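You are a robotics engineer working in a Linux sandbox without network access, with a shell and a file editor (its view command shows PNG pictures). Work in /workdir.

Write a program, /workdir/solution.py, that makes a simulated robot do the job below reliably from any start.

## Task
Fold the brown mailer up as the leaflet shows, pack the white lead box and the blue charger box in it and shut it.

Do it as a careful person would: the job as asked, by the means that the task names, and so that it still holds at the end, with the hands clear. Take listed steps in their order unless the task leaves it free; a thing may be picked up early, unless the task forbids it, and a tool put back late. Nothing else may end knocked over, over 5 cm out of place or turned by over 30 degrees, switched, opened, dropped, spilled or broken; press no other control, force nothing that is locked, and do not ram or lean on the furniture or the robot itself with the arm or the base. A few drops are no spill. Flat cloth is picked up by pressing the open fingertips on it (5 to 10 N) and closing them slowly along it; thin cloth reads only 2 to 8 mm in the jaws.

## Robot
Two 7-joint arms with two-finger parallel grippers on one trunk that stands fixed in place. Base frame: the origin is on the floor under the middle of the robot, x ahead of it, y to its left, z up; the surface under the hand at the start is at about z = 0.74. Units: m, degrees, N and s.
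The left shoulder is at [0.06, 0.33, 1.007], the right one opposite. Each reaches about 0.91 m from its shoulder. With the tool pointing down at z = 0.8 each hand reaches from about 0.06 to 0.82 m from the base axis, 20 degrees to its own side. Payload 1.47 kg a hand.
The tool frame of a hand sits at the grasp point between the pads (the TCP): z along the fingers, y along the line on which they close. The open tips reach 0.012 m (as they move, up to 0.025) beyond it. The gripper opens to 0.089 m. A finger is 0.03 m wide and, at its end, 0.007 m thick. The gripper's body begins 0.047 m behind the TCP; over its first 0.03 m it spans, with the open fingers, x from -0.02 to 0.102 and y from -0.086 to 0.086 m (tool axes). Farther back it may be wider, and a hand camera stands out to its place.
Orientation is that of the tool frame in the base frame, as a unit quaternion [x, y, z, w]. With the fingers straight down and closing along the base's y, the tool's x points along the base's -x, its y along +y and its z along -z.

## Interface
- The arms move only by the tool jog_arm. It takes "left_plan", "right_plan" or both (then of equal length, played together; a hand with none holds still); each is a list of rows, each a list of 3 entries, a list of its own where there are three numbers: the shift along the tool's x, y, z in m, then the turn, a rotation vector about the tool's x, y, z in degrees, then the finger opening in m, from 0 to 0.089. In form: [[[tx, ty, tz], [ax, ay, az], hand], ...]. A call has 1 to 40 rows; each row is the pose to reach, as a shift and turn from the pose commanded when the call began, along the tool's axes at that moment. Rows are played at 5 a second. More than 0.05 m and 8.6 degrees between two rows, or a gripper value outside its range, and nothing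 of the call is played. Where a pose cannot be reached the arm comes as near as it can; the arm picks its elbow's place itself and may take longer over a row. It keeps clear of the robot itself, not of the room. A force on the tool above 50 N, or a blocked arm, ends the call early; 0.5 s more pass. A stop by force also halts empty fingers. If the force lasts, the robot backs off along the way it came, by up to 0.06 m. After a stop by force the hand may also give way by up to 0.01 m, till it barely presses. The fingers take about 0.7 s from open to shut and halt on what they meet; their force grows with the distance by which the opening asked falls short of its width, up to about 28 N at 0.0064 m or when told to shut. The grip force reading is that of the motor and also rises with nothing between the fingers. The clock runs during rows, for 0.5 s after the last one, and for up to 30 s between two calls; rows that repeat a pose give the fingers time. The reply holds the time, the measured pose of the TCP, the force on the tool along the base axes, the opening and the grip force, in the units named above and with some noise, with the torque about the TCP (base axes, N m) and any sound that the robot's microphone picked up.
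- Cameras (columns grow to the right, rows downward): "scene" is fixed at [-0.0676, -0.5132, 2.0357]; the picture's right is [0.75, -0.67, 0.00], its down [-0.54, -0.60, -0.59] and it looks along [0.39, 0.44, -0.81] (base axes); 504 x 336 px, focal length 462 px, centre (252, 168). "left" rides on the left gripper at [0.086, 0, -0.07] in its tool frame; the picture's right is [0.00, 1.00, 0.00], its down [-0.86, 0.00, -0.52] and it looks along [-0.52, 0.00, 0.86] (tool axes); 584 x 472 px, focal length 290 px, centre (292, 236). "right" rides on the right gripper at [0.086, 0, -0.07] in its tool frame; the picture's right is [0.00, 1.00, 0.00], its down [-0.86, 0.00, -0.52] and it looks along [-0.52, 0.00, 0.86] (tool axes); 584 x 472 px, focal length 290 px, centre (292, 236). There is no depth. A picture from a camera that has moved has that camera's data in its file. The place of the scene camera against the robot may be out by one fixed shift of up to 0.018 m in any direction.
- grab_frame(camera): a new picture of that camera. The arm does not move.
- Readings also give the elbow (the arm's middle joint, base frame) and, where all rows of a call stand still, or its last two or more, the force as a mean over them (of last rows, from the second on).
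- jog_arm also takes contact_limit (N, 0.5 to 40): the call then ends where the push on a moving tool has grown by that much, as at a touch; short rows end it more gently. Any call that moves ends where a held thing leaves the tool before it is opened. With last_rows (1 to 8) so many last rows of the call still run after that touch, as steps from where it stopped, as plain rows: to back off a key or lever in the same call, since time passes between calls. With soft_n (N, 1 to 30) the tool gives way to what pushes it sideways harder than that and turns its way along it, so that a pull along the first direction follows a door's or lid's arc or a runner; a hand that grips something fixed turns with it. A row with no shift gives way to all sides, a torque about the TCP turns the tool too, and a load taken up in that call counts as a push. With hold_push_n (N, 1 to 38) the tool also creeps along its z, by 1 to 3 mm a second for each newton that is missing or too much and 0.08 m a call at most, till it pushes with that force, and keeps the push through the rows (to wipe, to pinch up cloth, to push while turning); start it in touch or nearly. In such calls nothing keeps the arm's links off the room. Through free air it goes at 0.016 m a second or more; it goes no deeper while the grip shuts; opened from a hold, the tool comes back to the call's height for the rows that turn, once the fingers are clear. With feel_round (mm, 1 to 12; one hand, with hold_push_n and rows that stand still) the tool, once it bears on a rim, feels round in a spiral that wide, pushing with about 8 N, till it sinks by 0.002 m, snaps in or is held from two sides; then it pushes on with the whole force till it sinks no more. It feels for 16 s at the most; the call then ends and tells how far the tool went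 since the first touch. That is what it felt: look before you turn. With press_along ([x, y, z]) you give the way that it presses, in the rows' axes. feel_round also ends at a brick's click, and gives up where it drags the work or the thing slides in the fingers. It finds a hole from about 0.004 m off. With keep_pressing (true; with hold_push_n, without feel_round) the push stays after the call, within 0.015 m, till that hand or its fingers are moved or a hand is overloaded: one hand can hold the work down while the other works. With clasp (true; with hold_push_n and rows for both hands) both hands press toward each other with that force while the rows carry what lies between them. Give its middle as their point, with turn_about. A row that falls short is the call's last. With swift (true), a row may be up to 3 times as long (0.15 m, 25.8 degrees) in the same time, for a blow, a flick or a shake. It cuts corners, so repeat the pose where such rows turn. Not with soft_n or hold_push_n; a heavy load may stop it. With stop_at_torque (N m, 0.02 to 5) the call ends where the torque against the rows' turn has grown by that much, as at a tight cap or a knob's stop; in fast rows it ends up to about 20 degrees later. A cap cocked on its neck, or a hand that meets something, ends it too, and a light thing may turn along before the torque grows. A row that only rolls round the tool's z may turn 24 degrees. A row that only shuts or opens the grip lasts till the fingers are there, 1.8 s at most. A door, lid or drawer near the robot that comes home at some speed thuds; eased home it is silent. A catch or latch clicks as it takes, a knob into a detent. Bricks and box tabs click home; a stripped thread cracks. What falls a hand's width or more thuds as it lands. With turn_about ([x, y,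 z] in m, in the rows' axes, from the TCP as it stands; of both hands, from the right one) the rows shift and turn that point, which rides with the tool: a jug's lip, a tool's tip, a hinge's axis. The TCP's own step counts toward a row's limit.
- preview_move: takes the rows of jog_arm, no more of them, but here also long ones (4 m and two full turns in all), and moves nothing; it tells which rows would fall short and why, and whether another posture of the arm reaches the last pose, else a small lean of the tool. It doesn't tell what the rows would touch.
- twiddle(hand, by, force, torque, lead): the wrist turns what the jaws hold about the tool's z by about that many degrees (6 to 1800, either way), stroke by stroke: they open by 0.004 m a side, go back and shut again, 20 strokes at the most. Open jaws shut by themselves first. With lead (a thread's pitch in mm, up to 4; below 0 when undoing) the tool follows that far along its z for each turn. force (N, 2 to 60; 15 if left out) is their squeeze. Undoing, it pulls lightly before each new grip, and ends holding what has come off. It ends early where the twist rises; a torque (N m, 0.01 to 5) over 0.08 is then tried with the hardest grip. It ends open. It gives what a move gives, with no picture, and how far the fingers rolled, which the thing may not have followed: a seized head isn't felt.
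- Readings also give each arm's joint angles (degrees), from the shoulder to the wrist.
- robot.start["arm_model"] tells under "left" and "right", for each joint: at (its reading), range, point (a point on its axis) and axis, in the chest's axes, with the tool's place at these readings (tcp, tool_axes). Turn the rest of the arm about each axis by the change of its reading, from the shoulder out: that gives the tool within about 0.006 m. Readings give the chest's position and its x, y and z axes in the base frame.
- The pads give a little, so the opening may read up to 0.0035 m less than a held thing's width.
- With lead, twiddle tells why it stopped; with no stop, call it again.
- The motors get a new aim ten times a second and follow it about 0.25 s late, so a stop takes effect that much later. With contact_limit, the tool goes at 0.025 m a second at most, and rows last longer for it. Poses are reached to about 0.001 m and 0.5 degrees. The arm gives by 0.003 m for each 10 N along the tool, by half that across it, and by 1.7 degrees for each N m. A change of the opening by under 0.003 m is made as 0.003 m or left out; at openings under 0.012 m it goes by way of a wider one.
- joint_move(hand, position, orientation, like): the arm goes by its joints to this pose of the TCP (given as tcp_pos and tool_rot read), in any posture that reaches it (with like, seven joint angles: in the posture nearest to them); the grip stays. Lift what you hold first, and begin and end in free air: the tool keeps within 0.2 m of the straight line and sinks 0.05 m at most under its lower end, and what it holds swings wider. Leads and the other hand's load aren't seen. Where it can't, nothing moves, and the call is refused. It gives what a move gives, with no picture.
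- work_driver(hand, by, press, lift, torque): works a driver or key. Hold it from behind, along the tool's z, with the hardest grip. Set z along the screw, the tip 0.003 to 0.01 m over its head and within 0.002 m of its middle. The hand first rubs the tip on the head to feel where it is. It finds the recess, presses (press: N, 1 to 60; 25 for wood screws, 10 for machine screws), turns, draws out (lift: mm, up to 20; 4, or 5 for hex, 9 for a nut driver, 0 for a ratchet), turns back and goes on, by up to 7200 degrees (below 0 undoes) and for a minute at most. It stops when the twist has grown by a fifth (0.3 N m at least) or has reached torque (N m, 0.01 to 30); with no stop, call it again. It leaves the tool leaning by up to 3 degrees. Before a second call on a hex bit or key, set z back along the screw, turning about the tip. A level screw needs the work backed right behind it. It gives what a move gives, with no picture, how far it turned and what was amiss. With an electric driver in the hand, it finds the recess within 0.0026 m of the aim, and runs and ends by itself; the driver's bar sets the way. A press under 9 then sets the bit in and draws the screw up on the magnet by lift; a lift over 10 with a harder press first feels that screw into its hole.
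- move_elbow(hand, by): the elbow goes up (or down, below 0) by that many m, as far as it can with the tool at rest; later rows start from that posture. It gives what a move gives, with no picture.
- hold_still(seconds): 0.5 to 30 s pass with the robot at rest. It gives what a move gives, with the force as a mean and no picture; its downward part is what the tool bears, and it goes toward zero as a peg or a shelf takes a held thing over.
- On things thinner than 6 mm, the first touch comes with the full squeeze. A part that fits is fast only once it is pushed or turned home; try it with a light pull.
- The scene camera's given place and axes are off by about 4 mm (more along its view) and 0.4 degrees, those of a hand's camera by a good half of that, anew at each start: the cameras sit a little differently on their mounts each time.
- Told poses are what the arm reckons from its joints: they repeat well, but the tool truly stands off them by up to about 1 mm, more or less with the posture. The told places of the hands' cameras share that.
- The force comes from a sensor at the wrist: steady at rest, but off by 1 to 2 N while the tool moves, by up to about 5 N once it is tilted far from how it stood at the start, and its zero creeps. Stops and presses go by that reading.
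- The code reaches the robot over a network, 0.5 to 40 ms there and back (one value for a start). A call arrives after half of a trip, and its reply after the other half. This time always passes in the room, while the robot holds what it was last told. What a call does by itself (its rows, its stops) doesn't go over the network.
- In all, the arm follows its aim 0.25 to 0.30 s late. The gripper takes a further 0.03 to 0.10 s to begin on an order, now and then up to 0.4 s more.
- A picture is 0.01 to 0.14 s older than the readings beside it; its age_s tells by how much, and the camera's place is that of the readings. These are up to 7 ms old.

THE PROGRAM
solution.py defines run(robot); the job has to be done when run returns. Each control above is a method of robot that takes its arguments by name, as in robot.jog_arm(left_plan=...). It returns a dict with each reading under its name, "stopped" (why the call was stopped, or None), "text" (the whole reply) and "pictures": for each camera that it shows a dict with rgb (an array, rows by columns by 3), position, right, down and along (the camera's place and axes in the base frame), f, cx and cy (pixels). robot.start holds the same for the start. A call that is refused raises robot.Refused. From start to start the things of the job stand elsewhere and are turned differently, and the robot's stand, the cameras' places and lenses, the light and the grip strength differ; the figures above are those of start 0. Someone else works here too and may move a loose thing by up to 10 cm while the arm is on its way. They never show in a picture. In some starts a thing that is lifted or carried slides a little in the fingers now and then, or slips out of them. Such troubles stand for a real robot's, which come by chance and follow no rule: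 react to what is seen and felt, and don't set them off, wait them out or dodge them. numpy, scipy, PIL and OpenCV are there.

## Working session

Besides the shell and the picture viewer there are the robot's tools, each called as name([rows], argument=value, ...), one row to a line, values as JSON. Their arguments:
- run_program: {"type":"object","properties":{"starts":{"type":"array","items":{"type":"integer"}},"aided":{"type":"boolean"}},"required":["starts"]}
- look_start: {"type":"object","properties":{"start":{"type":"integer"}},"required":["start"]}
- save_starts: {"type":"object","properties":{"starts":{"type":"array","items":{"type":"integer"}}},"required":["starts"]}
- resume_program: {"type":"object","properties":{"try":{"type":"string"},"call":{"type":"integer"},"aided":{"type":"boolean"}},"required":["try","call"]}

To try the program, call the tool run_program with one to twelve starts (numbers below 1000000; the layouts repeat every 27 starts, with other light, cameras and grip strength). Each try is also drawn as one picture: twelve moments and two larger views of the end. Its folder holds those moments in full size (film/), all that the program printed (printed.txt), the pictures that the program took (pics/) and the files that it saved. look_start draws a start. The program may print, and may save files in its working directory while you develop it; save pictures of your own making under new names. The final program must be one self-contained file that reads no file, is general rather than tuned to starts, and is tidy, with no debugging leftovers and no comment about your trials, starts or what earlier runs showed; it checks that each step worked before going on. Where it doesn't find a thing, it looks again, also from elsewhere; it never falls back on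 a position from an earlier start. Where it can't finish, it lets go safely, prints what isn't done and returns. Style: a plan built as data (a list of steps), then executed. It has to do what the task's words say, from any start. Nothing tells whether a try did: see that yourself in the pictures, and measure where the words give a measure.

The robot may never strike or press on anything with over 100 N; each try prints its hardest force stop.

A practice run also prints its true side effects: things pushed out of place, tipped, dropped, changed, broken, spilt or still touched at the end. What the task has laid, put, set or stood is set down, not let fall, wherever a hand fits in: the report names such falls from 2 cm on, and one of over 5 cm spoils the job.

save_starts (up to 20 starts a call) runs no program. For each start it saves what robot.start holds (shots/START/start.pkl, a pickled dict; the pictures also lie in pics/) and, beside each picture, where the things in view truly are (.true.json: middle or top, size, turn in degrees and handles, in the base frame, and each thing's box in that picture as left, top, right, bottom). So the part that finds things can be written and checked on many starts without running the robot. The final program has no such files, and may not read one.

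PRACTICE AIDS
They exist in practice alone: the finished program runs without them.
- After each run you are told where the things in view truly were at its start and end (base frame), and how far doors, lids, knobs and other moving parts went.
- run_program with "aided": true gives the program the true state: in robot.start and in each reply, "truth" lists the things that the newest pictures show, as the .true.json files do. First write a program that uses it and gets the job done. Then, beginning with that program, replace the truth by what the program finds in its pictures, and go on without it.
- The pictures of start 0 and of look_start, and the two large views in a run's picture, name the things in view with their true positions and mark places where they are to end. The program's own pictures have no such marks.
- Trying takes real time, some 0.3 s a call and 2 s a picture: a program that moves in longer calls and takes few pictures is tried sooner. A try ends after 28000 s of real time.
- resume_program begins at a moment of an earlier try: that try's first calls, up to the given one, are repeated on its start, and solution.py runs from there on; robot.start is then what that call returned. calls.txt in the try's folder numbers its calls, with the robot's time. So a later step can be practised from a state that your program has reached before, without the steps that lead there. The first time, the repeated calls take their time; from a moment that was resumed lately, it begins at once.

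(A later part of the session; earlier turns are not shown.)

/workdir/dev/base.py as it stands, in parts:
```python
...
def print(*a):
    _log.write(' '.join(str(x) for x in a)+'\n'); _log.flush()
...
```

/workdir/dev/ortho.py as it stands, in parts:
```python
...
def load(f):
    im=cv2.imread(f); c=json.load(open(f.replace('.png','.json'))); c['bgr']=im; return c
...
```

```bash
cd /workdir; cat dev/lib.py; cat dev/paths.py; cat dev/geo.py; cat dev/ex.py; cat dev/t1.py dev/t2.py
```

```text
import numpy as np, cv2, os, json, pickle
from scipy.spatial.transform import Rotation as Rot
from geo import *
from paths import *
np.set_printoptions(precision=1,suppress=True,linewidth=200)
H=('left','right'); SG={'left':-1,'right':1}; OTHER={'left':'right','right':'left'}
_log=open('log.txt','a')
def print(*a):
    _log.write(' '.join(str(x) for x in a)+'\n'); _log.flush()
SHORT={'front wall':'front','back wall':'back','lid':'lid','tuck flap':'tuck'}
for s_,n_ in (('left','L'),('right','R')):
    for a_,b_ in (('front ear','fear'),('back ear','bear'),('outer wall','outer'),('wall top','top'),('inner wall','inner'),('lid wing','wing')): SHORT[s_+' '+a_]=b_+n_
# a grip pose: [u,v,z (mm, middle of the tips), lean toward u, lean toward v, camera azimuth, opening mm]
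def Rof(q):
    return tool(np.degrees(np.arctan2(q[4],q[3])),np.hypot(q[3],q[4]),q[5])
def at(h,p,out=0,back=0,cam=270,o=0,off=(0,0,0),mirror=True):
    """pose given for the right side and mirrored for the left; off: tool point put at p"""
    q=np.array([*p,out,back,cam,o],float); q[:3]-=Rof(q)@np.asarray(off,float)
    if h=='left': q[0]*=-1; q[3]*=-1; q[5]=540-q[5]
    return q
class Arms:
    def __init__(s,robot):
        s.r=robot; s.last=robot.start; s.p={}; s.R={}; s.o={}; s.ang={}
        for h in H:
            s.sync(h); o=robot.start[h+'_opening']*1000; s.o[h]=0 if o<2 else min(89,o)
        s.setframe([0,0],-90)
    def sync(s,h):
        s.p[h]=np.array(s.last[h+'_tcp_pos']); s.R[h]=Rot.from_quat(s.last[h+'_tool_rot']).as_matrix()
    def setframe(s,c,yaw,z=0.74):
        s.O=np.array([c[0],c[1],z]); s.M=rot([0,0,1],yaw); s.yaw=yaw
    def q(s,h,meas=False):
        p,R,o=s.p[h],s.R[h],s.o[h]
        if meas: p=np.array(s.last[h+'_tcp_pos']); R=Rot.from_quat(s.last[h+'_tool_rot']).as_matrix()
        tip=s.M.T@(p+R[:,2]*tiplen(o/1000)-s.O)*1000; Rm=s.M.T@R; up=-Rm[:,2]
        lean=np.degrees(np.arccos(np.clip(up[2],-1,1))); az=np.arctan2(up[1],up[0])
        x=rot([-np.sin(az),np.cos(az),0],-lean)@Rm[:,0]; cam=np.degrees(np.arctan2(x[1],x[0]))
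        guess=(410+(s.last['left_joint angles'][6]) if h=='left' else 130-s.last['right_joint angles'][6])-(s.yaw+90)
        cam+=360*round((guess-cam)/360)
        return np.array([*tip,lean*np.cos(az),lean*np.sin(az),cam,o])
    def tcp(s,q):
        R=s.M@Rof(q); return s.O+s.M@q[:3]/1000-R[:,2]*tiplen(q[6]/1000),R
    def F(s,h): return s.M.T@s.last[h+'_contact_force']
    def go(s,h,*way,**kw): return s.play(**{h:list(way)},**kw)
    def play(s,left=None,right=None,step=35,astep=7.5,quiet=False,**kw):
        ways={h:w for h,w in (('left',left),('right',right)) if w is not None}
        n=max(len(w) for w in ways.values())
        cur={h:s.q(h) for h in ways}; rows={h:[] for h in ways}
        for i in range(n):
            nxt={h:np.asarray(w[min(i,len(w)-1)],float) for h,w in ways.items()}; m=1
            for h in ways:
                d=nxt[h]-cur[h]; m=max(m,int(np.ceil(np.linalg.norm(d[:3])/step-1e-3)),int(np.ceil(np.linalg.norm(d[3:6])/astep-1e-3)))
            for h in ways: rows[h]+=[cur[h]+(nxt[h]-cur[h])*k/m for k in range(1,m+1)]
            cur=nxt
        N=len(next(iter(rows.values()))); s.stopped=False
        a=0; again=0
        while a<N:
            args={}
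            for h in rows:
                args[h+'_plan']=[[list(map(float,s.R[h].T@(p-s.p[h]))),list(map(float,Rot.from_matrix(s.R[h].T@R).as_rotvec(degrees=True))),float(np.clip(q[6]/1000,0,.089))] for q in rows[h][a:a+40] for p,R in [s.tcp(q)]]
            s.last=s.r.jog_arm(**args,**kw)
            for h in rows: q=rows[h][a:a+40][-1]; s.p[h],s.R[h]=s.tcp(q); s.o[h]=q[6]
            odd=[l for l in s.last['text'].split('\n') if not l.startswith(('left_','right_','time','chest','left joints','right joints','truth','stops so far'))]
            msg=''
            for h in rows:
                msg+=f" {h[0]}{s.q(h,True)[:3]} e{s.q(h,True)[:3]-s.q(h)[:3]} F{s.F(h)} o{s.last[h+'_opening']*1000:.0f} j{[round(s.last[h+'_joint angles'][i]) for i in (0,1,2,6)]}"
            for h in H:
                if h not in rows and np.linalg.norm(s.F(h))>2: msg+=f" |{h[0]} F{s.F(h).round()}"
            odd=[l[:170] for l in odd if 'changed by as much' not in l]
            if not quiet or odd: print('t%.0f'%s.last['time'],msg,'touch' if s.last['stopped'] else '',odd or '',s.state())
            short=any('reach' in l for l in odd)
            for h in rows:
                if s.last['stopped'] or short or 'hold_push_n' in kw or np.linalg.norm(s.F(h))<1.2: s.sync(h)
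            if s.last['stopped'] and 'held thing left' in s.last['text'] and again<5:
                import re
                again+=1; a+=max(0,int(re.search(r'stopped in row (\d+)',s.last['text'])[1])-2); continue
            a+=40
            if s.last['stopped'] or short:
                s.stopped=True
                if short: raise RuntimeError('short')
                break
        return s.last
    def things(s): return {t['name'].replace('brown mailer ',''):t for t in s.last.get('truth',[])}
    def state(s):
        T=s.things(); s.ang.update({SHORT[k]:t['now'] for k,t in T.items() if 'now' in t}); m=T.get('brown mailer')
        r=' '.join('%s=%.0f'%(SHORT[k],t['now']) for k,t in T.items() if 'now' in t and abs(t['now']-s.__dict__.setdefault('said',{}).get(k,0))>1.5)
        s.said.update({k:t['now'] for k,t in T.items() if 'now' in t and abs(t['now']-s.said.get(k,0))>1.5}) if T else 0
        if m:
            d=(s.M.T@(m['centre']-s.O)*1000)[:2].round(); dy=round((m['yaw']-s.yaw+180)%360-180)
            if abs(d).max()>1 or dy or m['tilt']: r+=f" MOVED {d} {dy} tilt{m['tilt']}"
        return r
    def snap(s,*cams):
        for c in cams:
            r=s.r.grab_frame(camera=c); s.last={**s.last,'truth':r.get('truth',[])}; print('  snap',c,s.state())
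        return r['pictures'][c]
    def reframe(s):
        m=s.things()['brown mailer']; s.setframe(m['centre'],m['yaw']); print('frame',m['centre'],m['yaw'])
    def home(s,*hs):
        D=frame([0,0,-1],x=[1,0,0])
        for h in hs or sorted(H,key=lambda h:SG[h]*s.p[h][1]):
            p=[.42,-SG[h]*.33,1.0]
            s.last=s.r.joint_move(hand=h,position=p,orientation=list(map(float,Rot.from_matrix(D).as_quat())),like=[0,-15,0,125,0,60,0]); s.p[h],s.R[h]=np.array(p),D
    def down(s,h,q,lim=2.5):
        """lower the pose q (lowest point at z=0 of the table) until it touches; returns the height"""
        q=q.copy(); z=-low(Rof(q),q[6]); q[2]=z+10; s.go(h,q,quiet=True); q[2]=z-4
        s.go(h,q,contact_limit=lim,step=2,quiet=True); return s.q(h)[2]-z
    def press(s,h,n,want=(0,0)):
        """want: sideways force to put on the card"""
        kw=dict(hold_push_n=n,keep_pressing=True,press_along=list(s.R[h].T@[0,0,-1.]))
        d=s.M.T@(np.array([.06,-SG[h]*.33,0])-s.p[h]*[1,1,0]); d=unit(d)[:2]*n*.27+.6*np.array(want); q=s.q(h); d0=d
        s.go(h,*[q+np.r_[d*np.clip((t-4)/4,0,1),0,0,0,0,0] for t in range(1,11)],**kw)
        d=.55*(s.F(h)[:2]+want)
        if np.linalg.norm(d)>1.7: q=s.q(h)+np.r_[d,0,0,0,0,0]; s.go(h,q,q,q,**kw); d0=d0+d
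        s.__dict__.setdefault('pre',{})[h]=np.r_[-d0,n*.4]
    def up(s,h,dz=60,**kw):
        q=s.q(h); d=np.r_[s.__dict__.setdefault('pre',{}).pop(h,np.zeros(3)),0,0,0,0]; w=[q+d*k for k in (.3,.6,.9,1.2)] if d.any() else []
        q=q+d; q[2]+=dz; s.go(h,*w,q,q,quiet=True,**kw)
        if s.stopped: s.go(h,q,q,quiet=True,**kw)
        s.sync(h)
    def wait(s,t,*keys,h='right'):
        s.last=s.r.hold_still(seconds=t); s.state(); print('  wait',t,s.F(h),*[f'{k}={s.ang.get(k)}' for k in keys])
    def mv(s,h,*way,**kw): return s.go(h,*[mir(h,q) for q in way],**kw)
    def me(s,h,meas=False): return mir(h,s.q(h,meas))
    def show(s): s.state(); print('   ANG',' '.join('%s=%.0f'%i for i in s.ang.items() if abs(i[1])>.5))
    def reset(s,h,force=False):
        j=s.last[h+'_joint angles']
        if force or abs(j[2])>35:
            c=s.me(h); cam=float(np.clip(c[5],0,230)); s.mv(h,sh(c,z=max(0,110-c[2])),P((300,0,max(110,min(c[2],150))),cam=cam,o=c[6]),quiet=True)
            R=Rot.from_matrix(s.R[h]).as_quat(); b=np.degrees(np.arctan2(.33+SG[h]*s.p[h][1],s.p[h][0]-.06))
            s.last=s.r.joint_move(hand=h,position=list(map(float,s.p[h])),orientation=list(map(float,R)),like=[b,0,0,135,0,45,b+90-cam]); print('   joints',h,j,'->',s.last[h+'_joint angles'])
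from geo import *
def Rof(q): return tool(np.degrees(np.arctan2(q[4],q[3])),np.hypot(q[3],q[4]),q[5])
def P(p,out=0,back=0,cam=270,o=0,off=(0,0,0)):
    q=np.array([*p,out,back,cam,o],float); q[:3]-=Rof(q)@np.asarray(off,float); return q
def mir(h,q):
    if h=='right': return q
    q=np.array(q,float); q[...,0]*=-1; q[...,3]*=-1; q[...,5]=540-q[...,5]; return q
def sh(q,u=0,v=0,z=0): return q+[u,v,z,0,0,0,0]
def rest(q,z=0):
    """lowest finger corner at height z"""
    q=q.copy(); q[2]=z-low(Rof(q),q[6]); return q
def touch(ang,k,q,side=-1,gap=0,which=0):
    R,t=poses(ang)[k]; G,L=grip(q[6]); G=G[(L<2)&(G[:,1]*Rof(q)[0,1]*which>=0)]@Rof(q).T
    Q=(G+q[:3]-t)@R; m=polydist(Q[:,:2],PAN[k][3])<1.
    if not m.any(): return q
    d=(Q[m,2]*side).min()-1.5-gap
    return q-np.r_[R[:,2]*side*d,0,0,0,0]
def ear(k,a,wall=78):
    s=1 if k=='bearR' else -1; ang={"front":wall,"back":wall,k:a}; A=[0,30,60,90,120,150,165]
    if s>0: o=[np.interp(a,A,x) for x in ([50,50,47,35,30,20,10],[20,7,-11,-25,-27,-32,-38],[240,233,230,240,240,250,260])]
    else: o=[10,0,270]
    q=P(pt(ang,k,95.3+np.interp(a,[0,90,150],[38,36,42]),s*(59+22),-8),*o); q[2]=22 if s>0 else 32
    return touch(ang,k,q)
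I=np.interp
def fromR(p,R,cam,o):
    up=-R[:,2]; lean=np.degrees(np.arccos(np.clip(up[2],-1,1))); az=np.arctan2(up[1],up[0])
    x=rot([-np.sin(az),np.cos(az),0],-lean)@R[:,0]; c=np.degrees(np.arctan2(x[1],x[0]))
    return np.array([*p,lean*np.cos(az),lean*np.sin(az),c+360*round((cam-c)/360),o])
class Edge:
    """a free edge of the flat blank: point, outward normal, way the flap lies, radius, camera azimuth"""
    def __init__(s,E,az,fold,R,cam):
        s.E=np.array([*E,0.]); s.az=az; s.fold=fold; s.n=np.array([cosd(az),sind(az),0]); s.f=np.array([cosd(fold),sind(fold),0]); s.R=R; s.cam=cam
    def pose(s,b,lean=12,od=0,depth=0,o=24,side=0,yaw=0):
        Z=np.array([0,0,1.]); d=s.f*cosd(b)+Z*sind(b); m=s.f*sind(b)-Z*cosd(b)
        C=s.E-s.f*s.R+1.5*Z+(s.R-od)*d+1.5*m
        x=rot(np.cross(s.f,Z),b)@[cosd(s.cam),sind(s.cam),0]; up=s.n*sind(lean)+Z*cosd(lean)
        up=unit(up-x*(up@x)); R=frame(-up,x=x); y=np.sign(R[:,1]@s.n)
        R=rot(R[:,1]*y,side)@R; R=rot(Z,yaw)@R
        C=C-depth*(d if b+lean>90 else up)+s.n*15*abs(sind(yaw))
        C=C+m*15*abs(R[:,0]@m)*np.clip((b+lean-80)/20,0,1)
        return fromR(C-R[:,1]*y*o/2,R,s.cam,o)
FRONT=Edge((40,-124),270,270,65,0)
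WING=Edge((110,224.2),71,90,165.2,-19)
SIDE=Edge((235,0),0,0,68,90)
def front(b,od=0): return FRONT.pose(b,I(b,[10,45,90,134],[7,15,10,0]),od,I(b,[0,50,80],[-.8,-.8,11]),36,-I(b,[45,100],[0,20]))
def back(b,od=0,o=44,deep=0): return WING.pose(b,I(b,[20,60,138],[6,22,-10]),od,deep or I(b,[0,45,70],[-.7,-.7,14]),o,I(b,[50,80],[0,4]))
def side(b,od=0,deep=-.8): return SIDE.pose(b,I(b,[10,45],[7,22]),od,deep,44)
def flap(b,t):
    top=I(t,[0,40,110,150,180],[0,28,98,103,90]); return {'outerR':b,'topR':top,'innerR':t-top}
def over(b,t):
    """the outer finger under the inner wall; t = fold of both top creases"""
    ang=flap(b,t); q=P(pt(ang,'innerR',217,0,-1.5),I(b+t,[90,150],[22,28]),0,90,44,off=(0,22,0))
    return touch(ang,'innerR',q,which=1)
def roll(b,t):
    """the inner finger on the inner wall, the outer one beside the outer wall"""
    ang=flap(b,t); C=pt(ang,'innerR',170.5+I(t,[60,180],[52,44]),0,-1.5); lean=I(b+t,[90,130,170,190,230,265],[0,5,16,16,10,0])
    o=np.clip((100-C[0]+I(t,[60,100,170],[8,2,0]))/cosd(lean),10,68) if b>89 and t>60 else 68
    q=P(C,lean,-13,270,o,off=(0,o/2+I(b+t+lean,[120,180,200],[6,3,0]),0))
    return touch(ang,'innerR',q,which=-1) if t<165 else q
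def earpt(w,L=45,hgt=15): return 59+hgt*cosd(w)-L*sind(w),1.5+hgt*sind(w)+L*cosd(w)
def earhold(s,w,o):
    v,z=earpt(w); return P((I(w,[67,92],[98,96]),s*v,z),0,-13 if s>0 else 0,270,o)
def wing(a,lid=None):
    if lid is None: lid=I(a,[0,20,60,100,130],[0,7,7,0,-8])
    ang={'back':89,'lid':lid,'wingR':a}
    q=P(pt(ang,'wingR',87.5+I(a,[0,90,150],[46,42,44]),190,-10),I(a,[0,60,100,160],[15,25,25,8]),I(a,[0,45,90,160],[6,-10,-32,-42]),I(a,[0,30,90,160],[225,222,205,235]))
    return touch(ang,'wingR',q)
FPINCH=P((35,-60.5,38),22,0,0)

WALL=P((94,-25,45),0,-18,270)
RIM=P((104,10,66),28,0,0)
DONE={'front':89,'back':89.5,'wingR':92,'wingL':92,**{k+s:90 for k in ('fear','bear','outer','top','inner') for s in 'LR'}}
def tuck(l,t,r=44,u=0):
    ang={**DONE,'lid':l,'tuck':t}; f=l+t
    return touch(ang,'tuck',P(pt(ang,'tuck',u,238.5+r,-1.5),0,I(f,[0,60,110,165],[18,8,-5,-18]),270))
def twist(t,psi=70,o=0,l=0):
    ang={**DONE,'lid':l,'tuck':t}; R,_=poses(ang)['tuck']
    z=-R@[sind(psi),cosd(psi),0]; x=R@[cosd(psi),-sind(psi),0]
    return fromR(pt(ang,'tuck',62,238.5+38),frame(z,x=x),30,o)
def nudge(l,t,r=42,o=70):
    ang={**DONE,'lid':l,'tuck':t}
    return P(pt(ang,'tuck',0,238.5+r,-1.5),0,I(l+t,[60,110,165],[-10,-30,-15]),0,o,off=(0,o/2,0))
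def lidpush(l,lean,o=89,d=32):
    return P(pt({**DONE,'lid':l},'lid',0,238.5-d,-1.5),0,lean,0,o,off=(0,-o/2,0))
def corner(l,t,d=32,r=37):
    ang={**DONE,'lid':l,'tuck':t}; e=pt(ang,'tuck',0,238.5+r,-1.5)-pt(ang,'lid',0,238.5-d,-1.5)
    return lidpush(l,np.degrees(np.arctan2(e[2],-e[1])),np.linalg.norm(e),d)
import numpy as np,cv2
from scipy.spatial.transform import Rotation as Rot
def unit(v):
    v=np.asarray(v,float); return v/np.linalg.norm(v)
def rot(axis,deg): return Rot.from_rotvec(unit(axis)*np.radians(deg)).as_matrix()
def frame(z,x=None,y=None):
    z=unit(z)
    if x is not None:
        x=np.asarray(x,float); x=unit(x-z*(x@z)); y=np.cross(z,x)
    else:
        y=np.asarray(y,float); y=unit(y-z*(y@z)); x=np.cross(y,z)
    return np.column_stack([x,y,z])
def sind(a): return np.sin(np.radians(a))
def cosd(a): return np.cos(np.radians(a))
def tiplen(o): return 0.012+np.sqrt(0.055**2-(o/2-0.009)**2)-0.04204
def rect(a,b,c,d): return [(a,c),(b,c),(b,d),(a,d)]
PAN={'base':(None,None,None,rect(-98,98,-59,59)),
 'front':('base',(0,-59),(-1,0),rect(-95.3,95.3,-124,-59)),
 'back':('base',(0,59),(1,0),rect(-95.3,95.3,59,123.3)),
 'lid':('back',(0,123.3),(1,0),rect(-88,88,123.3,238.5)),
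 'tuck':('lid',(0,238.5),(1,0),[(-83,238.5),(83,238.5),(83,276),(77,290),(62,297),(-62,297),(-77,290),(-83,276)])}
for n,g in (('L',-1),('R',1)):
    m=lambda P:[(g*a,b) for a,b in P]
    PAN['fear'+n]=('front',(g*95.3,0),(0,-g),m([(95.3,-62),(147,-62),(151,-66),(151,-107),(128,-121.5),(95.3,-121.5)]))
    PAN['bear'+n]=('back',(g*95.3,0),(0,-g),m([(95.3,62),(147,62),(151,66),(151,107),(128,121),(95.3,121)]))
    PAN['outer'+n]=('base',(g*98,0),(0,-g),m(rect(98,163.5,-61,61)))
    PAN['top'+n]=('outer'+n,(g*163.5,0),(0,-g),m(rect(163.5,170.5,-57,57)))
    PAN['inner'+n]=('top'+n,(g*170.5,0),(0,-g),m([(170.5,-57),(235,-54),(235,54),(170.5,57)]))
    PAN['wing'+n]=('lid',(g*87.5,0),(0,-g),m([(87.5,125),(100,127),(120,140),(135,158),(145,174),(145,212),(87.5,232)]))
def poses(ang):
    T={}
    for k,(par,piv,ax,poly) in PAN.items():
        if par is None: T[k]=(np.eye(3),np.array([0,0,1.5])); continue
        R,t=T[par]; r=rot([*ax,0],ang.get(k,0)); p=np.array([*piv,0.])
        T[k]=(R@r,t+R@(p-r@p))
    return T
def pt(ang,k,u,v,w=0):
    R,t=poses(ang)[k]; return R@[u,v,w]+t
def boxpts(lo,hi,d=5):
    g=[np.linspace(a,b,max(2,int(np.ceil((b-a)/d))+1)) for a,b in zip(lo,hi)]
    P=np.stack(np.meshgrid(*g,indexing='ij'),-1); m=np.ones(P.shape[:3],bool); m[1:-1,1:-1,1:-1]=False
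    return P[m]
_c={}
def grip(o):
    """points (mm) in tool axes from the middle of the tips; label 0 tip,1 finger,2 rest"""
    o=round(o)
    if o in _c: return _c[o]
    tl=tiplen(o/1000)*1000; h=o/2; A=[];L=[]
    def add(P,l,sym=False):
        A.append(P);L.append(np.full(len(P),l))
        if sym: add(P*[1,-1,1],l)
    add(boxpts((-15,h,-12),(15,h+6,0),3),0,1); add(boxpts((-15,h,-42),(15,h+12.5,-12),4),1,1)
    def bar(a,b,r,xw):
        for t in np.linspace(0,1,9):
            c=np.array(a)*(1-t)+np.array(b)*t; add(boxpts((-xw,c[0]-r,c[1]-r),(xw,c[0]+r,c[1]+r),8),2,1)
    bar((h+9,-44),(h+22,-58),4.5,13); bar((h+9,-46),(20,-76-tl),4,15)
    k=np.interp(o,[0,45,89],[46,68,82]),np.interp(o,[0,45,89],[-38,-48,-66])-tl
    bar((h+24,-59),k,4,8); bar(k,(35,-91-tl),4,8)
    th=np.linspace(0,2*np.pi,40,endpoint=False); sq=lambda c:np.sign(c)*abs(c)**.5
    for z in np.arange(-43,-151,-6):
        f=(-43-z)/107; e=.5+.4*f
        add(np.c_[(25+12*f)*np.sign(np.cos(th))*abs(np.cos(th))**e,(50-8*f)*np.sign(np.sin(th))*abs(np.sin(th))**e,th*0+z-tl],2)
    add(boxpts((-22,-46,-44-tl),(22,46,-43-tl),7),2)
    for z in np.arange(-156,-290,-10): add(np.c_[40*np.cos(th),40*np.sin(th),th*0+z-tl],2)
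    add(boxpts((-57,-17,-116-tl),(-33,17,-78-tl),8),2)
    add(boxpts((-12,-14,-12),(12,14,12),6)@rot([0,1,0],-31).T+[92,0,-80-tl],2)
    add(np.linspace([37,0,-120-tl],[85,0,-88-tl],10),2)
    _c[o]=(np.vstack(A),np.concatenate(L)); return _c[o]
def polydist(P2,poly):
    a=np.array(poly,float); b=np.roll(a,-1,0); d=b-a
    r=P2[:,None]-a; t=np.clip((r*d).sum(-1)/(d*d).sum(-1),0,1)
    D=np.linalg.norm(r-t[...,None]*d,axis=-1).min(1); c=d[:,0]*r[...,1]-d[:,1]*r[...,0]
    return np.where((c>=0).all(1)|(c<=0).all(1),0,D)
def clear(ang,tip,R,o,minlab=0,skip=(),table=True):
    G,L=grip(o); P=G[L>=minlab]@R.T+tip; out={}
    for k,(Rk,t) in poses(ang).items():
        if k in skip: continue
        Q=(P-t)@Rk; near=abs(Q[:,2])<40
        if near.any(): Q=Q[near]; out[k]=float(np.hypot(polydist(Q[:,:2],PAN[k][3]),Q[:,2]).min()-1.5)
    if table: out['table']=float(P[:,2].min())
    return out
def worst(d,n=2): return [(k,round(v,1)) for k,v in sorted(d.items(),key=lambda a:a[1])[:n]]
def hh(a,b):
    from scipy.spatial import cKDTree
    P=grip(a[2])[0]@a[1].T+a[0]; Q=grip(b[2])[0]@b[1].T+b[0]
    return float(cKDTree(P).query(Q)[0].min())
def draw(ang,hands,views=((0,90),(0,0),(90,0)),S=420,k=.8):
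    ims=[]
    for az,el in views:
        V=rot([1,0,0],-(90-el))@rot([0,0,1],-az); im=np.full((S,S,3),255,'u1')
        pr=lambda P:((P-[0,20,90])@V.T*[k,-k,1])[:,:2]+S/2
        for n,(R,t) in poses(ang).items():
            P=np.c_[PAN[n][3],np.zeros(len(PAN[n][3]))]@R.T+t; cv2.polylines(im,[pr(P).astype('i4')],1,(0,100,160),1)
        for (tip,R,o),c in zip(hands,((200,0,0),(0,140,0))):
            for x,y in pr(grip(o)[0]@R.T+tip).astype(int):
                if 0<=x<S and 0<=y<S: im[y,x]=c
        ims.append(im)
    return np.hstack(ims)
def tool(az,lean,camaz):
    """body leans by 'lean' toward azimuth az (deg from +u), camera toward azimuth camaz"""
    R=frame([0,0,-1],x=[cosd(camaz),sind(camaz),0]); return rot([-sind(az),cosd(az),0],lean)@R
def low(R,o):
    G,L=grip(o); return (G[L<2]@R.T)[:,2].min()
from steps import *
def run(robot):
    A=Arms(robot); A.snap('scene'); A.o['right']=0; A.setframe([.428,.013],-88)
    h='left'; A.reset(h,1); shut(A,h); A.up('right',80); A.wait(20,'lid','tuck'); A.snap('scene'); A.show()
from paths import *
np.set_printoptions(precision=1,suppress=True,linewidth=200)
B={'front':89,'back':90,'fearR':90,'bearR':90,'fearL':90,'bearL':90,'lid':0,'outerR':90,'topR':90,'innerR':90,'outerL':90,'topL':90,'innerL':90}
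def H(q): return (q[:3],Rof(q),q[6])
def rep(n,ang,q,o=None): print(n,q,worst(clear({**B,**ang},*H(q)),4),o is not None and round(hh(H(q),H(mir('left',o)))))
if __name__=='__main__':
  for a in (45,90,110,135,160):
    for lid in (0,12): rep((a,lid),{'wingR':a,'lid':lid},wing(a,I(a,[0,20,60,100,130],[0,8,8,0,-8])))
from t1 import *
from kin import *
st=pickle.load(open('../shots/0/start.pkl','rb')); K={h:Kin(st,h) for h in ('left','right')}
M=rot([0,0,1],-90)
def joints(h,qs,xc=.42,q0=None):
    j=np.array(q0 or [10,-10,0,140,0,45,0.]); out=[]
    for i,q in enumerate(qs):
        q=mir(h,q); R=M@Rof(q); p=[xc,0,.74]+M@q[:3]/1000-R[:,2]*tiplen(q[6]/1000)
        if i==0: j[6]=10+90-mir(h,q)[5]
        j,e=K[h].ik(p,R,j); out.append((j.round(),round(e*1000)))
    return out
if __name__=='__main__':
  print(K['right'].rng.T)
  for psi in (20,35,50,70,90):
    q0=P((290,0,200),cam=0); qs=[q0+(sh(twist(0,psi),u=60)-q0)*t for t in np.linspace(0,1,8)]+[twist(t,psi) for t in range(0,101,10)]
    J=joints('right',qs); print(psi,J[8],J[13],J[-1])
    for t in (0,90,100): rep(t,{**DONE,'tuck':t,'wingR':90},twist(t,psi,3),WALL)
```

```bash
cd /workdir; cat dev/base.py dev/kin.py dev/ortho.py dev/mont.py; ls shots/0 shots/0/pics; python3 -c "
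import json
d=json.load(open('shots/0/pics/000_scene.true.json'));print(json.dumps(d)[:5000])"
```

```text
import numpy as np, cv2, os, json, pickle
from scipy.spatial.transform import Rotation as Rot
np.set_printoptions(precision=4,suppress=True,linewidth=200)
H=('left','right')
_log=open('log.txt','a')
def print(*a):
    _log.write(' '.join(str(x) for x in a)+'\n'); _log.flush()
def unit(v):
    v=np.asarray(v,float); return v/np.linalg.norm(v)
def frame(z,x=None,y=None):
    z=unit(z)
    if x is not None:
        x=np.asarray(x,float); x=unit(x-z*(x@z)); y=np.cross(z,x)
    else:
        y=np.asarray(y,float); y=unit(y-z*(y@z)); x=np.cross(y,z)
    return np.column_stack([x,y,z])
def rot(axis,deg): return Rot.from_rotvec(unit(axis)*np.radians(deg)).as_matrix()
def tiplen(o): return 0.012+np.sqrt(0.055**2-(o/2-0.009)**2)-0.04204
def sind(a): return np.sin(np.radians(a))
def cosd(a): return np.cos(np.radians(a))
class Arms:
    def __init__(s,robot):
        s.r=robot; s.last=robot.start; s.p={}; s.R={}
        for h in H: s.sync(h)
        s.o={h:min(0.089,max(0,robot.start[h+'_opening'])) for h in H}
        for h in H:
            if s.o[h]<0.003: s.o[h]=0
        s.O=np.zeros(3); s.M=np.eye(3)
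    def sync(s,h):
        s.p[h]=np.array(s.last[h+'_tcp_pos']); s.R[h]=Rot.from_quat(s.last[h+'_tool_rot']).as_matrix()
    def play(s,left=None,right=None,step=0.04,astep=8,quiet=False,**kw):
        """lists of (p,R,o) in the base frame"""
        ways={h:w for h,w in (('left',left),('right',right)) if w}
        n=max(len(w) for w in ways.values())
        cur={h:(s.p[h],s.R[h],s.o[h]) for h in ways}; rows={h:[] for h in ways}
        for i in range(n):
            seg={};m=1
            for h,w in ways.items():
                p,R,o=w[min(i,len(w)-1)]; p0,R0,o0=cur[h]
                p=p0 if p is None else np.asarray(p,float); R=R0 if R is None else R; o=o0 if o is None else o
                rv=Rot.from_matrix(R0.T@R).as_rotvec()
                m=max(m,int(np.ceil(np.linalg.norm(p-p0)/step-1e-6)),int(np.ceil(np.degrees(np.linalg.norm(rv))/astep-1e-6)))
                seg[h]=(p0,R0,o0,p,rv,o); cur[h]=(p,R,o)
            for h,(p0,R0,o0,p,rv,o) in seg.items():
                for k in range(1,m+1): rows[h].append((p0+(p-p0)*k/m,R0@Rot.from_rotvec(rv*k/m).as_matrix(),o0+(o-o0)*k/m))
        N=len(next(iter(rows.values())))
        for a in range(0,N,40):
            args={}
            for h in rows:
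                args[h+'_plan']=[[list(map(float,s.R[h].T@(p-s.p[h]))),list(map(float,Rot.from_matrix(s.R[h].T@R).as_rotvec(degrees=True))),float(np.clip(o,0,.089))] for p,R,o in rows[h][a:a+40]]
            s.last=s.r.jog_arm(**args,**kw)
            for h in rows: s.p[h],s.R[h],s.o[h]=rows[h][a:a+40][-1]
            odd=[l for l in s.last['text'].split('\n') if not l.startswith(('left_','right_','time','chest','left joints','right joints','truth'))]
            msg=''
            for h in rows:
                err=np.array(s.last[h+'_tcp_pos'])-s.p[h]
                msg+=f" {h[0]} tip{np.round(s.tip(h)*1000,1)} e{np.round(s.M.T@err*1000,1)} F{np.round(s.M.T@s.last[h+'_contact_force'],1)} o{s.last[h+'_opening']*1000:.1f}"
            for h in H:
                if h not in rows and np.linalg.norm(s.last[h+'_contact_force'])>1.5: msg+=f" | {h[0]} {np.round(s.tip(h)*1000,1)} F{np.round(s.M.T@s.last[h+'_contact_force'],1)}"
            if not quiet or odd: print('t%.0f'%s.last['time'],msg,'',[l[:150] if not l.startswith('stopped in') else l[:70] for l in odd] or '')
            if s.last['stopped'] or any('reach' in l for l in odd) or 'hold_push_n' in kw:
                for h in rows: s.sync(h)
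                if s.last['stopped'] or any('reach' in l for l in odd): break
        return s.last
    def tip(s,h):
        R=Rot.from_quat(s.last[h+'_tool_rot']).as_matrix()
        return s.M.T@(np.array(s.last[h+'_tcp_pos'])+R[:,2]*tiplen(s.last[h+'_opening'])-s.O)
    def pose(s,pt,R,o=0,off=(0,0,0)):
        """mailer frame pose of the point 'off' from the middle of the tips -> base"""
        Rb=s.M@R
        return (s.O+s.M@np.asarray(pt,float)-Rb@(np.array([0,0,tiplen(o)])+np.asarray(off,float)),Rb,o)
    def truth(s,cams=('scene',),say=True):
        T={}
        for c in cams:
            r=s.r.grab_frame(camera=c)
            for t in r.get('truth',[]): T[t['name'].replace('brown mailer ','')]=t
        s.T=T
        if say: s.show(T)
        return T
    def show(s,T=None):
        if T is None: T={t['name'].replace('brown mailer ',''):t for t in s.last.get('truth',[])}
        m=T.get('brown mailer',{})
        print('   TRUTH',m.get('centre'),m.get('yaw'),m.get('tilt'),{k:round(t['now']) for k,t in T.items() if 'now' in t and abs(t['now'])>0.6})
        return T
    def setframe(s,c,yaw,z=0.74):
        s.O=np.array([c[0],c[1],z]); s.M=rot([0,0,1],yaw)
    def jm(s,h,pose,like):
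        p,R,o=pose
        s.last=s.r.joint_move(hand=h,position=list(map(float,p)),orientation=list(map(float,Rot.from_matrix(R).as_quat())),like=like)
        s.p[h],s.R[h]=np.array(p),R
        print('jm',h,s.last[h+'_joint angles'],np.round((np.array(s.last[h+'_tcp_pos'])-p)*1000,1),s.last['stopped'])
    def home(s):
        D=frame([0,0,-1],x=[1,0,0])
        for h,sg in sorted((('left',1),('right',-1)),key=lambda a:-a[1]*s.p[a[0]][1]):
            s.jm(h,([.42,sg*.33,1.0],D,0),[0,-15,0,125,0,60,0])
    def reframe(s,T=None):
        if T is None: T={t['name'].replace('brown mailer ',''):t for t in s.last.get('truth',[])}
        m=T['brown mailer']; s.setframe(m['centre'],m['yaw'])
import numpy as np,pickle
from scipy.spatial.transform import Rotation as Rot
from scipy.optimize import least_squares
class Kin:
    def __init__(s,start,h):
        m=start['arm_model'][h]; s.q0=np.array(m['at']); s.rng=np.array(m['range']); s.pt=np.array(m['point']); s.ax=np.array(m['axis']); s.ax/=np.linalg.norm(s.ax,axis=1)[:,None]
        s.tcp=np.array(m['tcp']); s.R0=np.array(m['tool_axes']).T; s.c=np.array(start['chest position'])
    def fk(s,q,all=False):
        R=np.eye(3); t=np.zeros(3); pts=[];axs=[]
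        for i in range(7):
            pts.append(R@s.pt[i]+t+s.c); axs.append(R@s.ax[i])
            Ri=Rot.from_rotvec(s.ax[i]*np.radians(q[i]-s.q0[i])).as_matrix()
            t=t+R@(s.pt[i]-Ri@s.pt[i]); R=R@Ri
        if all: return R@s.tcp+t+s.c,R@s.R0,np.array(pts),np.array(axs)
        return R@s.tcp+t+s.c,R@s.R0
    def ik(s,p,R,q,n=60,w=0.0,qref=None):
        q=np.array(q,float)
        for _ in range(n):
            pp,RR,pts,axs=s.fk(q,True)
            e=np.r_[p-pp,0.3*Rot.from_matrix(R@RR.T).as_rotvec()]
            if np.linalg.norm(e)<1e-4 and _>5: break
            J=np.vstack([np.cross(axs,pp-pts).T,0.3*axs.T])
            Jp=J.T@np.linalg.inv(J@J.T+1e-4*np.eye(6))
            dq=Jp@e
            if qref is not None: dq+=(np.eye(7)-Jp@J)@np.radians(qref-q)*w
            dq*=min(1,0.3/max(1e-9,np.abs(dq).max()))
            q=np.clip(q+np.degrees(dq),s.rng[:,0]+2,s.rng[:,1]-2)
        return q,np.linalg.norm(e)
import cv2,json,numpy as np
def load(f):
    im=cv2.imread(f); c=json.load(open(f.replace('.png','.json'))); c['bgr']=im; return c
def proj(c,P):
    d=P-np.array(c['position']); z=d@np.array(c['along'])
    return c['cx']+c['f']*(d@np.array(c['right']))/z, c['cy']+c['f']*(d@np.array(c['down']))/z
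def ortho(c,ctr,yaw,z,ur=(-.26,.26),vr=(-.15,.32),s=3000):
    u=np.array([np.cos(np.radians(yaw)),np.sin(np.radians(yaw)),0]); v=np.cross([0,0,1],u)
    U,V=np.meshgrid(np.arange(ur[0],ur[1],1/s),np.arange(vr[1],vr[0],-1/s))
    P=np.array([ctr[0],ctr[1],z])+U[...,None]*u+V[...,None]*v
    x,y=proj(c,P)
    return cv2.remap(c['bgr'],x.astype('f4')-.5,y.astype('f4')-.5,cv2.INTER_CUBIC)
import sys,cv2,numpy as np
def mont(files,out,cols=3,scale=1.0):
    ims=[cv2.imread(f) if isinstance(f,str) else f for f in files]
    h=max(i.shape[0] for i in ims);w=max(i.shape[1] for i in ims)
    rows=(len(ims)+cols-1)//cols
    M=np.zeros((rows*h,cols*w,3),np.uint8)
    for k,i in enumerate(ims):
        M[(k//cols)*h:(k//cols)*h+i.shape[0],(k%cols)*w:(k%cols)*w+i.shape[1]]=i
    if scale!=1: M=cv2.resize(M,None,fx=scale,fy=scale,interpolation=cv2.INTER_AREA if scale<1 else cv2.INTER_CUBIC)
    cv2.imwrite(out,M)
if __name__=='__main__':
    mont(sys.argv[4:],sys.argv[1],int(sys.argv[2]),float(sys.argv[3]))
shots/0:
pics
start.pkl

shots/0/pics:
000_left.json
000_left.png
000_left.true.json
000_right.json
000_right.png
000_right.true.json
000_scene.json
000_scene.png
000_scene.true.json
{"time_s": 0.0, "things": [{"name": "brown mailer", "centre": [0.494, 0.072, 0.741], "size": [0.196, 0.118, 0.003], "yaw": -79.0, "tilt": 0, "foot_top_z": [0.74, 0.743], "box": [227, 166, 296, 221]}, {"name": "white lead box", "centre": [0.563, 0.469, 0.749], "size": [0.115, 0.044, 0.019], "yaw": 119.0, "tilt": 0, "foot_top_z": [0.74, 0.759], "box": [186, 104, 219, 123]}, {"name": "brown mailer inside", "top": [0.498, 0.073, 0.743], "size": [0.152, 0.091], "yaw": -79.0}, {"name": "blue charger box", "centre": [0.595, -0.254, 0.751], "size": [0.08, 0.048, 0.022], "yaw": 138.0, "tilt": 0, "foot_top_z":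 [0.74, 0.762], "box": [343, 230, 373, 248]}, {"name": "brown mailer left inner wall", "centre": [0.455, 0.27, 0.741], "handles": [[0.45, 0.294, 0.741]], "moves": "turns", "axis": [0.98, 0.19, 0.0], "pivot": [0.461, 0.239, 0.741], "now": 0.0, "shut_open": [90.0, 0.0], "box": [197, 149, 231, 178]}, {"name": "brown mailer left wall top", "centre": [0.461, 0.236, 0.741], "moves": "turns", "axis": [0.98, 0.19, 0.0], "pivot": [0.462, 0.232, 0.741], "now": 0.0, "shut_open": [90.0, 0.0], "box": [211, 156, 233, 179]}, {"name": "brown mailer left outer wall", "centre": [0.468, 0.2, 0.741], "moves": "turns", "axis": [0.98, 0.19, 0.0], "pivot": [0.475, 0.168, 0.741], "now": -0.0, "shut_open": [90.0, 0.0], "box": [211, 157, 248, 189]}, {"name": "brown mailer left back ear", "centre": [0.559, 0.208, 0.741], "handles": [[0.551, 0.228, 0.741]], "moves": "turns", "axis": [0.98, 0.19, 0.0], "pivot": [0.566, 0.183, 0.741], "now": 0.0, "shut_open": [90.0, 0.0], "box": [238, 150, 260, 166]}, {"name": "brown mailer left front ear", "centre": [0.382, 0.173, 0.741], "handles": [[0.382, 0.195, 0.741]], "moves": "turns", "axis": [0.98, 0.19, 0.0], "pivot": [0.385, 0.147, 0.741], "now": -0.0, "shut_open": [90.0, 0.0], "box": [206, 183, 227, 202]}, {"name": "brown mailer left lid wing", "centre": [0.651, 0.216, 0.741], "handles": [[0.658, 0.242, 0.741]], "moves": "turns", "axis": [0.98, 0.19, 0.0], "pivot": [0.653, 0.192, 0.741], "now": 0.0, "shut_open": [90.0, 0.0], "box": [258, 132, 280, 155]}, {"name": "brown mailer back wall", "centre": [0.584, 0.09, 0.741], "moves": "turns", "axis": [0.19, -0.98, 0.0], "pivot": [0.552, 0.083, 0.741], "now": -0.0, "shut_open": [90.0, 0.0], "box": [249, 154, 306, 195]}, {"name": "brown mailer front wall", "centre": [0.404, 0.054, 0.741], "moves": "turns", "axis":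 [-0.19, 0.98, 0.0], "pivot": [0.436, 0.061, 0.741], "now": 0.0, "shut_open": [90.0, 0.0], "box": [215, 190, 274, 235]}, {"name": "brown mailer lid", "centre": [0.672, 0.107, 0.741], "moves": "turns", "axis": [0.19, -0.98, 0.0], "pivot": [0.615, 0.096, 0.741], "now": -0.0, "shut_open": [90.0, 0.0], "box": [262, 135, 322, 181]}, {"name": "brown mailer tuck flap", "centre": [0.756, 0.124, 0.741], "handles": [[0.777, 0.128, 0.741]], "moves": "turns", "axis": [0.19, -0.98, 0.0], "pivot": [0.728, 0.118, 0.741], "now": -0.0, "shut_open": [90.0, 0.0], "box": [282, 128, 328, 158]}, {"name": "brown mailer right back ear", "centre": [0.606, -0.03, 0.741], "handles": [[0.606, -0.051, 0.741]], "moves": "turns", "axis": [-0.98, -0.19, 0.0], "pivot": [0.602, -0.003, 0.741], "now": 0.0, "shut_open": [90.0, 0.0], "box": [296, 182, 317, 202]}, {"name": "brown mailer right outer wall", "centre": [0.519, -0.057, 0.741], "moves": "turns", "axis": [-0.98, -0.19, 0.0], "pivot": [0.513, -0.024, 0.741], "now": -0.0, "shut_open": [90.0, 0.0], "box": [275, 195, 313, 232]}]}
```

View /workdir/start0/pics/000_scene.png

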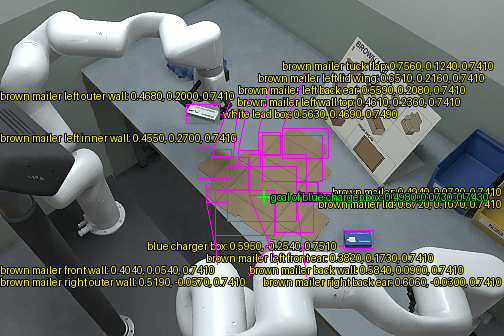

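```bash
cd /workdir; python3 dev/mont.py dev/m.png 4 0.8 $(for i in 0 1 2 3 4 5 6 7 8 9 10 11; do echo shots/$i/pics/000_scene.png; done); python3 - <<'E'
import pickle,json
for i in range(14):
    s=pickle.load(open(f'shots/{i}/start.pkl','rb'))
    T={}
    for c in ('scene','left','right'):
        for t in json.load(open(f'shots/{i}/pics/000_{c}.true.json'))['things']: T[t['name']]=t
    print(i,s['left_tcp_pos'],s['right_tcp_pos'],s['chest position'],[(n,T[n]['centre'][:2],T[n]['yaw']) for n in ('brown mailer','white lead box','blue charger box') if n in T], s['pictures']['scene']['position'])
print([ (n,t.get('centre'),t.get('size')) for n,t in T.items() if not n.startswith('brown mailer ')])
print(s.keys())
E
```

```text
0 [0.4727, 0.2688, 1.0127] [0.3934, -0.552, 1.0658] [-0.0001, -0.0, 1.0068] [('brown mailer', [0.494, 0.072], -79.0), ('white lead box', [0.563, 0.469], 119.0), ('blue charger box', [0.595, -0.254], 138.0)] [-0.0676 -0.5132  2.0357]
1 [0.3674, 0.1359, 1.0818] [0.4284, -0.1773, 1.0622] [0.0001, 0.0003, 1.007] [('brown mailer', [0.419, -0.012], -123.0), ('white lead box', [0.473, 0.291], 29.0), ('blue charger box', [0.47, -0.399], -48.0)] [0.3754 0.5877 1.5893]
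2 [0.4562, 0.0783, 1.0305] [0.3799, -0.2637, 1.0663] [0.0001, 0.0001, 1.0071] [('brown mailer', [0.397, -0.091], -68.0), ('white lead box', [0.44, 0.238], -51.0), ('blue charger box', [0.408, -0.439], -56.0)] [ 0.192  -0.7053  1.5457]
3 [0.3678, 0.2812, 1.0743] [0.453, -0.0957, 1.0498] [0.0003, 0.0, 1.0073] [('brown mailer', [0.512, 0.141], -94.0), ('white lead box', [0.621, 0.362], -108.0), ('blue charger box', [0.564, -0.291], 116.0)] [0.2908 0.6601 1.4767]
4 [0.4771, 0.2934, 1.0073] [0.423, -0.1883, 1.0399] [0.0, 0.0, 1.0071] [('brown mailer', [0.456, 0.027], -82.0), ('white lead box', [0.549, 0.334], 73.0), ('blue charger box', [0.518, -0.284], -81.0)] [0.3665 0.6898 1.4571]
5 [0.4912, 0.2924, 1.0288] [0.4432, -0.1326, 0.9866] [0.0, -0.0001, 1.007] [('brown mailer', [0.373, 0.09], -122.0), ('white lead box', [0.482, 0.393], -122.0), ('blue charger box', [0.532, -0.279], 45.0)] [0.2798 0.7434 1.4385]
6 [0.3913, 0.2466, 1.0478] [0.456, -0.0793, 0.9932] [0.0, 0.0001, 1.0069] [('brown mailer', [0.501, 0.069], -144.0), ('white lead box', [0.486, 0.448], -12.0), ('blue charger box', [0.496, -0.311], -33.0)] [0.4087 0.8139 1.4622]
7 [0.448, 0.1156, 1.0013] [0.3845, -0.2583, 1.0836] [0.0, 0.0001, 1.0071] [('brown mailer', [0.422, -0.045], -159.0), ('white lead box', [0.507, 0.277], -49.0), ('blue charger box', [0.501, -0.43], -142.0)] [ 0.1961 -1.0192  1.6285]
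8 [0.4252, 0.1822, 1.0023] [0.4668, -0.1525, 0.9873] [-0.0, -0.0002, 1.0071] [('brown mailer', [0.515, 0.008], -46.0), ('white lead box', [0.597, 0.399], -165.0), ('blue charger box', [0.588, -0.284], -17.0)] [0.2646 0.675  1.4726]
9 [0.4283, 0.4085, 1.0616] [0.527, -0.0249, 1.0209] [0.0001, 0.0, 1.007] [('brown mailer', [0.462, 0.18], -65.0), ('white lead box', [0.55, 0.449], -109.0), ('blue charger box', [0.555, -0.199], -104.0)] [ 0.1716 -0.4765  1.8948]
10 [0.4573, 0.0711, 1.0341] [0.3844, -0.2578, 1.0631] [0.0001, 0.0001, 1.007] [('brown mailer', [0.504, -0.1], -74.0), ('white lead box', [0.578, 0.186], 85.0), ('blue charger box', [0.528, -0.473], -63.0)] [ 0.3257 -1.1006  1.6544]
11 [0.5064, 0.425, 0.9956] [0.4483, -0.1143, 1.0288] [0.0, 0.0001, 1.007] [('brown mailer', [0.378, 0.137], -78.0), ('white lead box', [0.504, 0.447], 14.0), ('blue charger box', [0.496, -0.321], 92.0)] [ 0.1397 -0.6419  1.3953]
12 [0.4548, 0.0868, 0.9981] [0.4135, -0.2077, 1.0761] [-0.0001, 0.0001, 1.007] [('brown mailer', [0.496, -0.076], -81.0), ('white lead box', [0.562, 0.268], -23.0), ('blue charger box', [0.57, -0.411], 78.0)] [0.4316 0.4295 1.6057]
13 [0.4506, 0.412, 0.9788] [0.3896, -0.0358, 1.0733] [0.0002, 0.0001, 1.0069] [('brown mailer', [0.38, 0.121], -82.0), ('white lead box', [0.485, 0.462], 62.0), ('blue charger box', [0.511, -0.268], -2.0)] [ 0.1917 -0.543   1.4294]
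[('brown mailer', [0.38, 0.121, 0.741], [0.196, 0.118, 0.003]), ('white lead box', [0.485, 0.462, 0.749], [0.115, 0.044, 0.019]), ('blue charger box', [0.511, -0.268, 0.751], [0.08, 0.048, 0.022])]
dict_keys(['stopped', 'text', 'time', 'left_tcp_pos', 'left_tool_rot', 'left_contact_force', 'left_torque', 'left_opening', 'left_finger_force', 'left_joint angles', 'left_elbow', 'right_tcp_pos', 'right_tool_rot', 'right_contact_force', 'right_torque', 'right_opening', 'right_finger_force', 'right_joint angles', 'right_elbow', 'chest position', 'chest axes', 'pictures', 'arm_model'])
```

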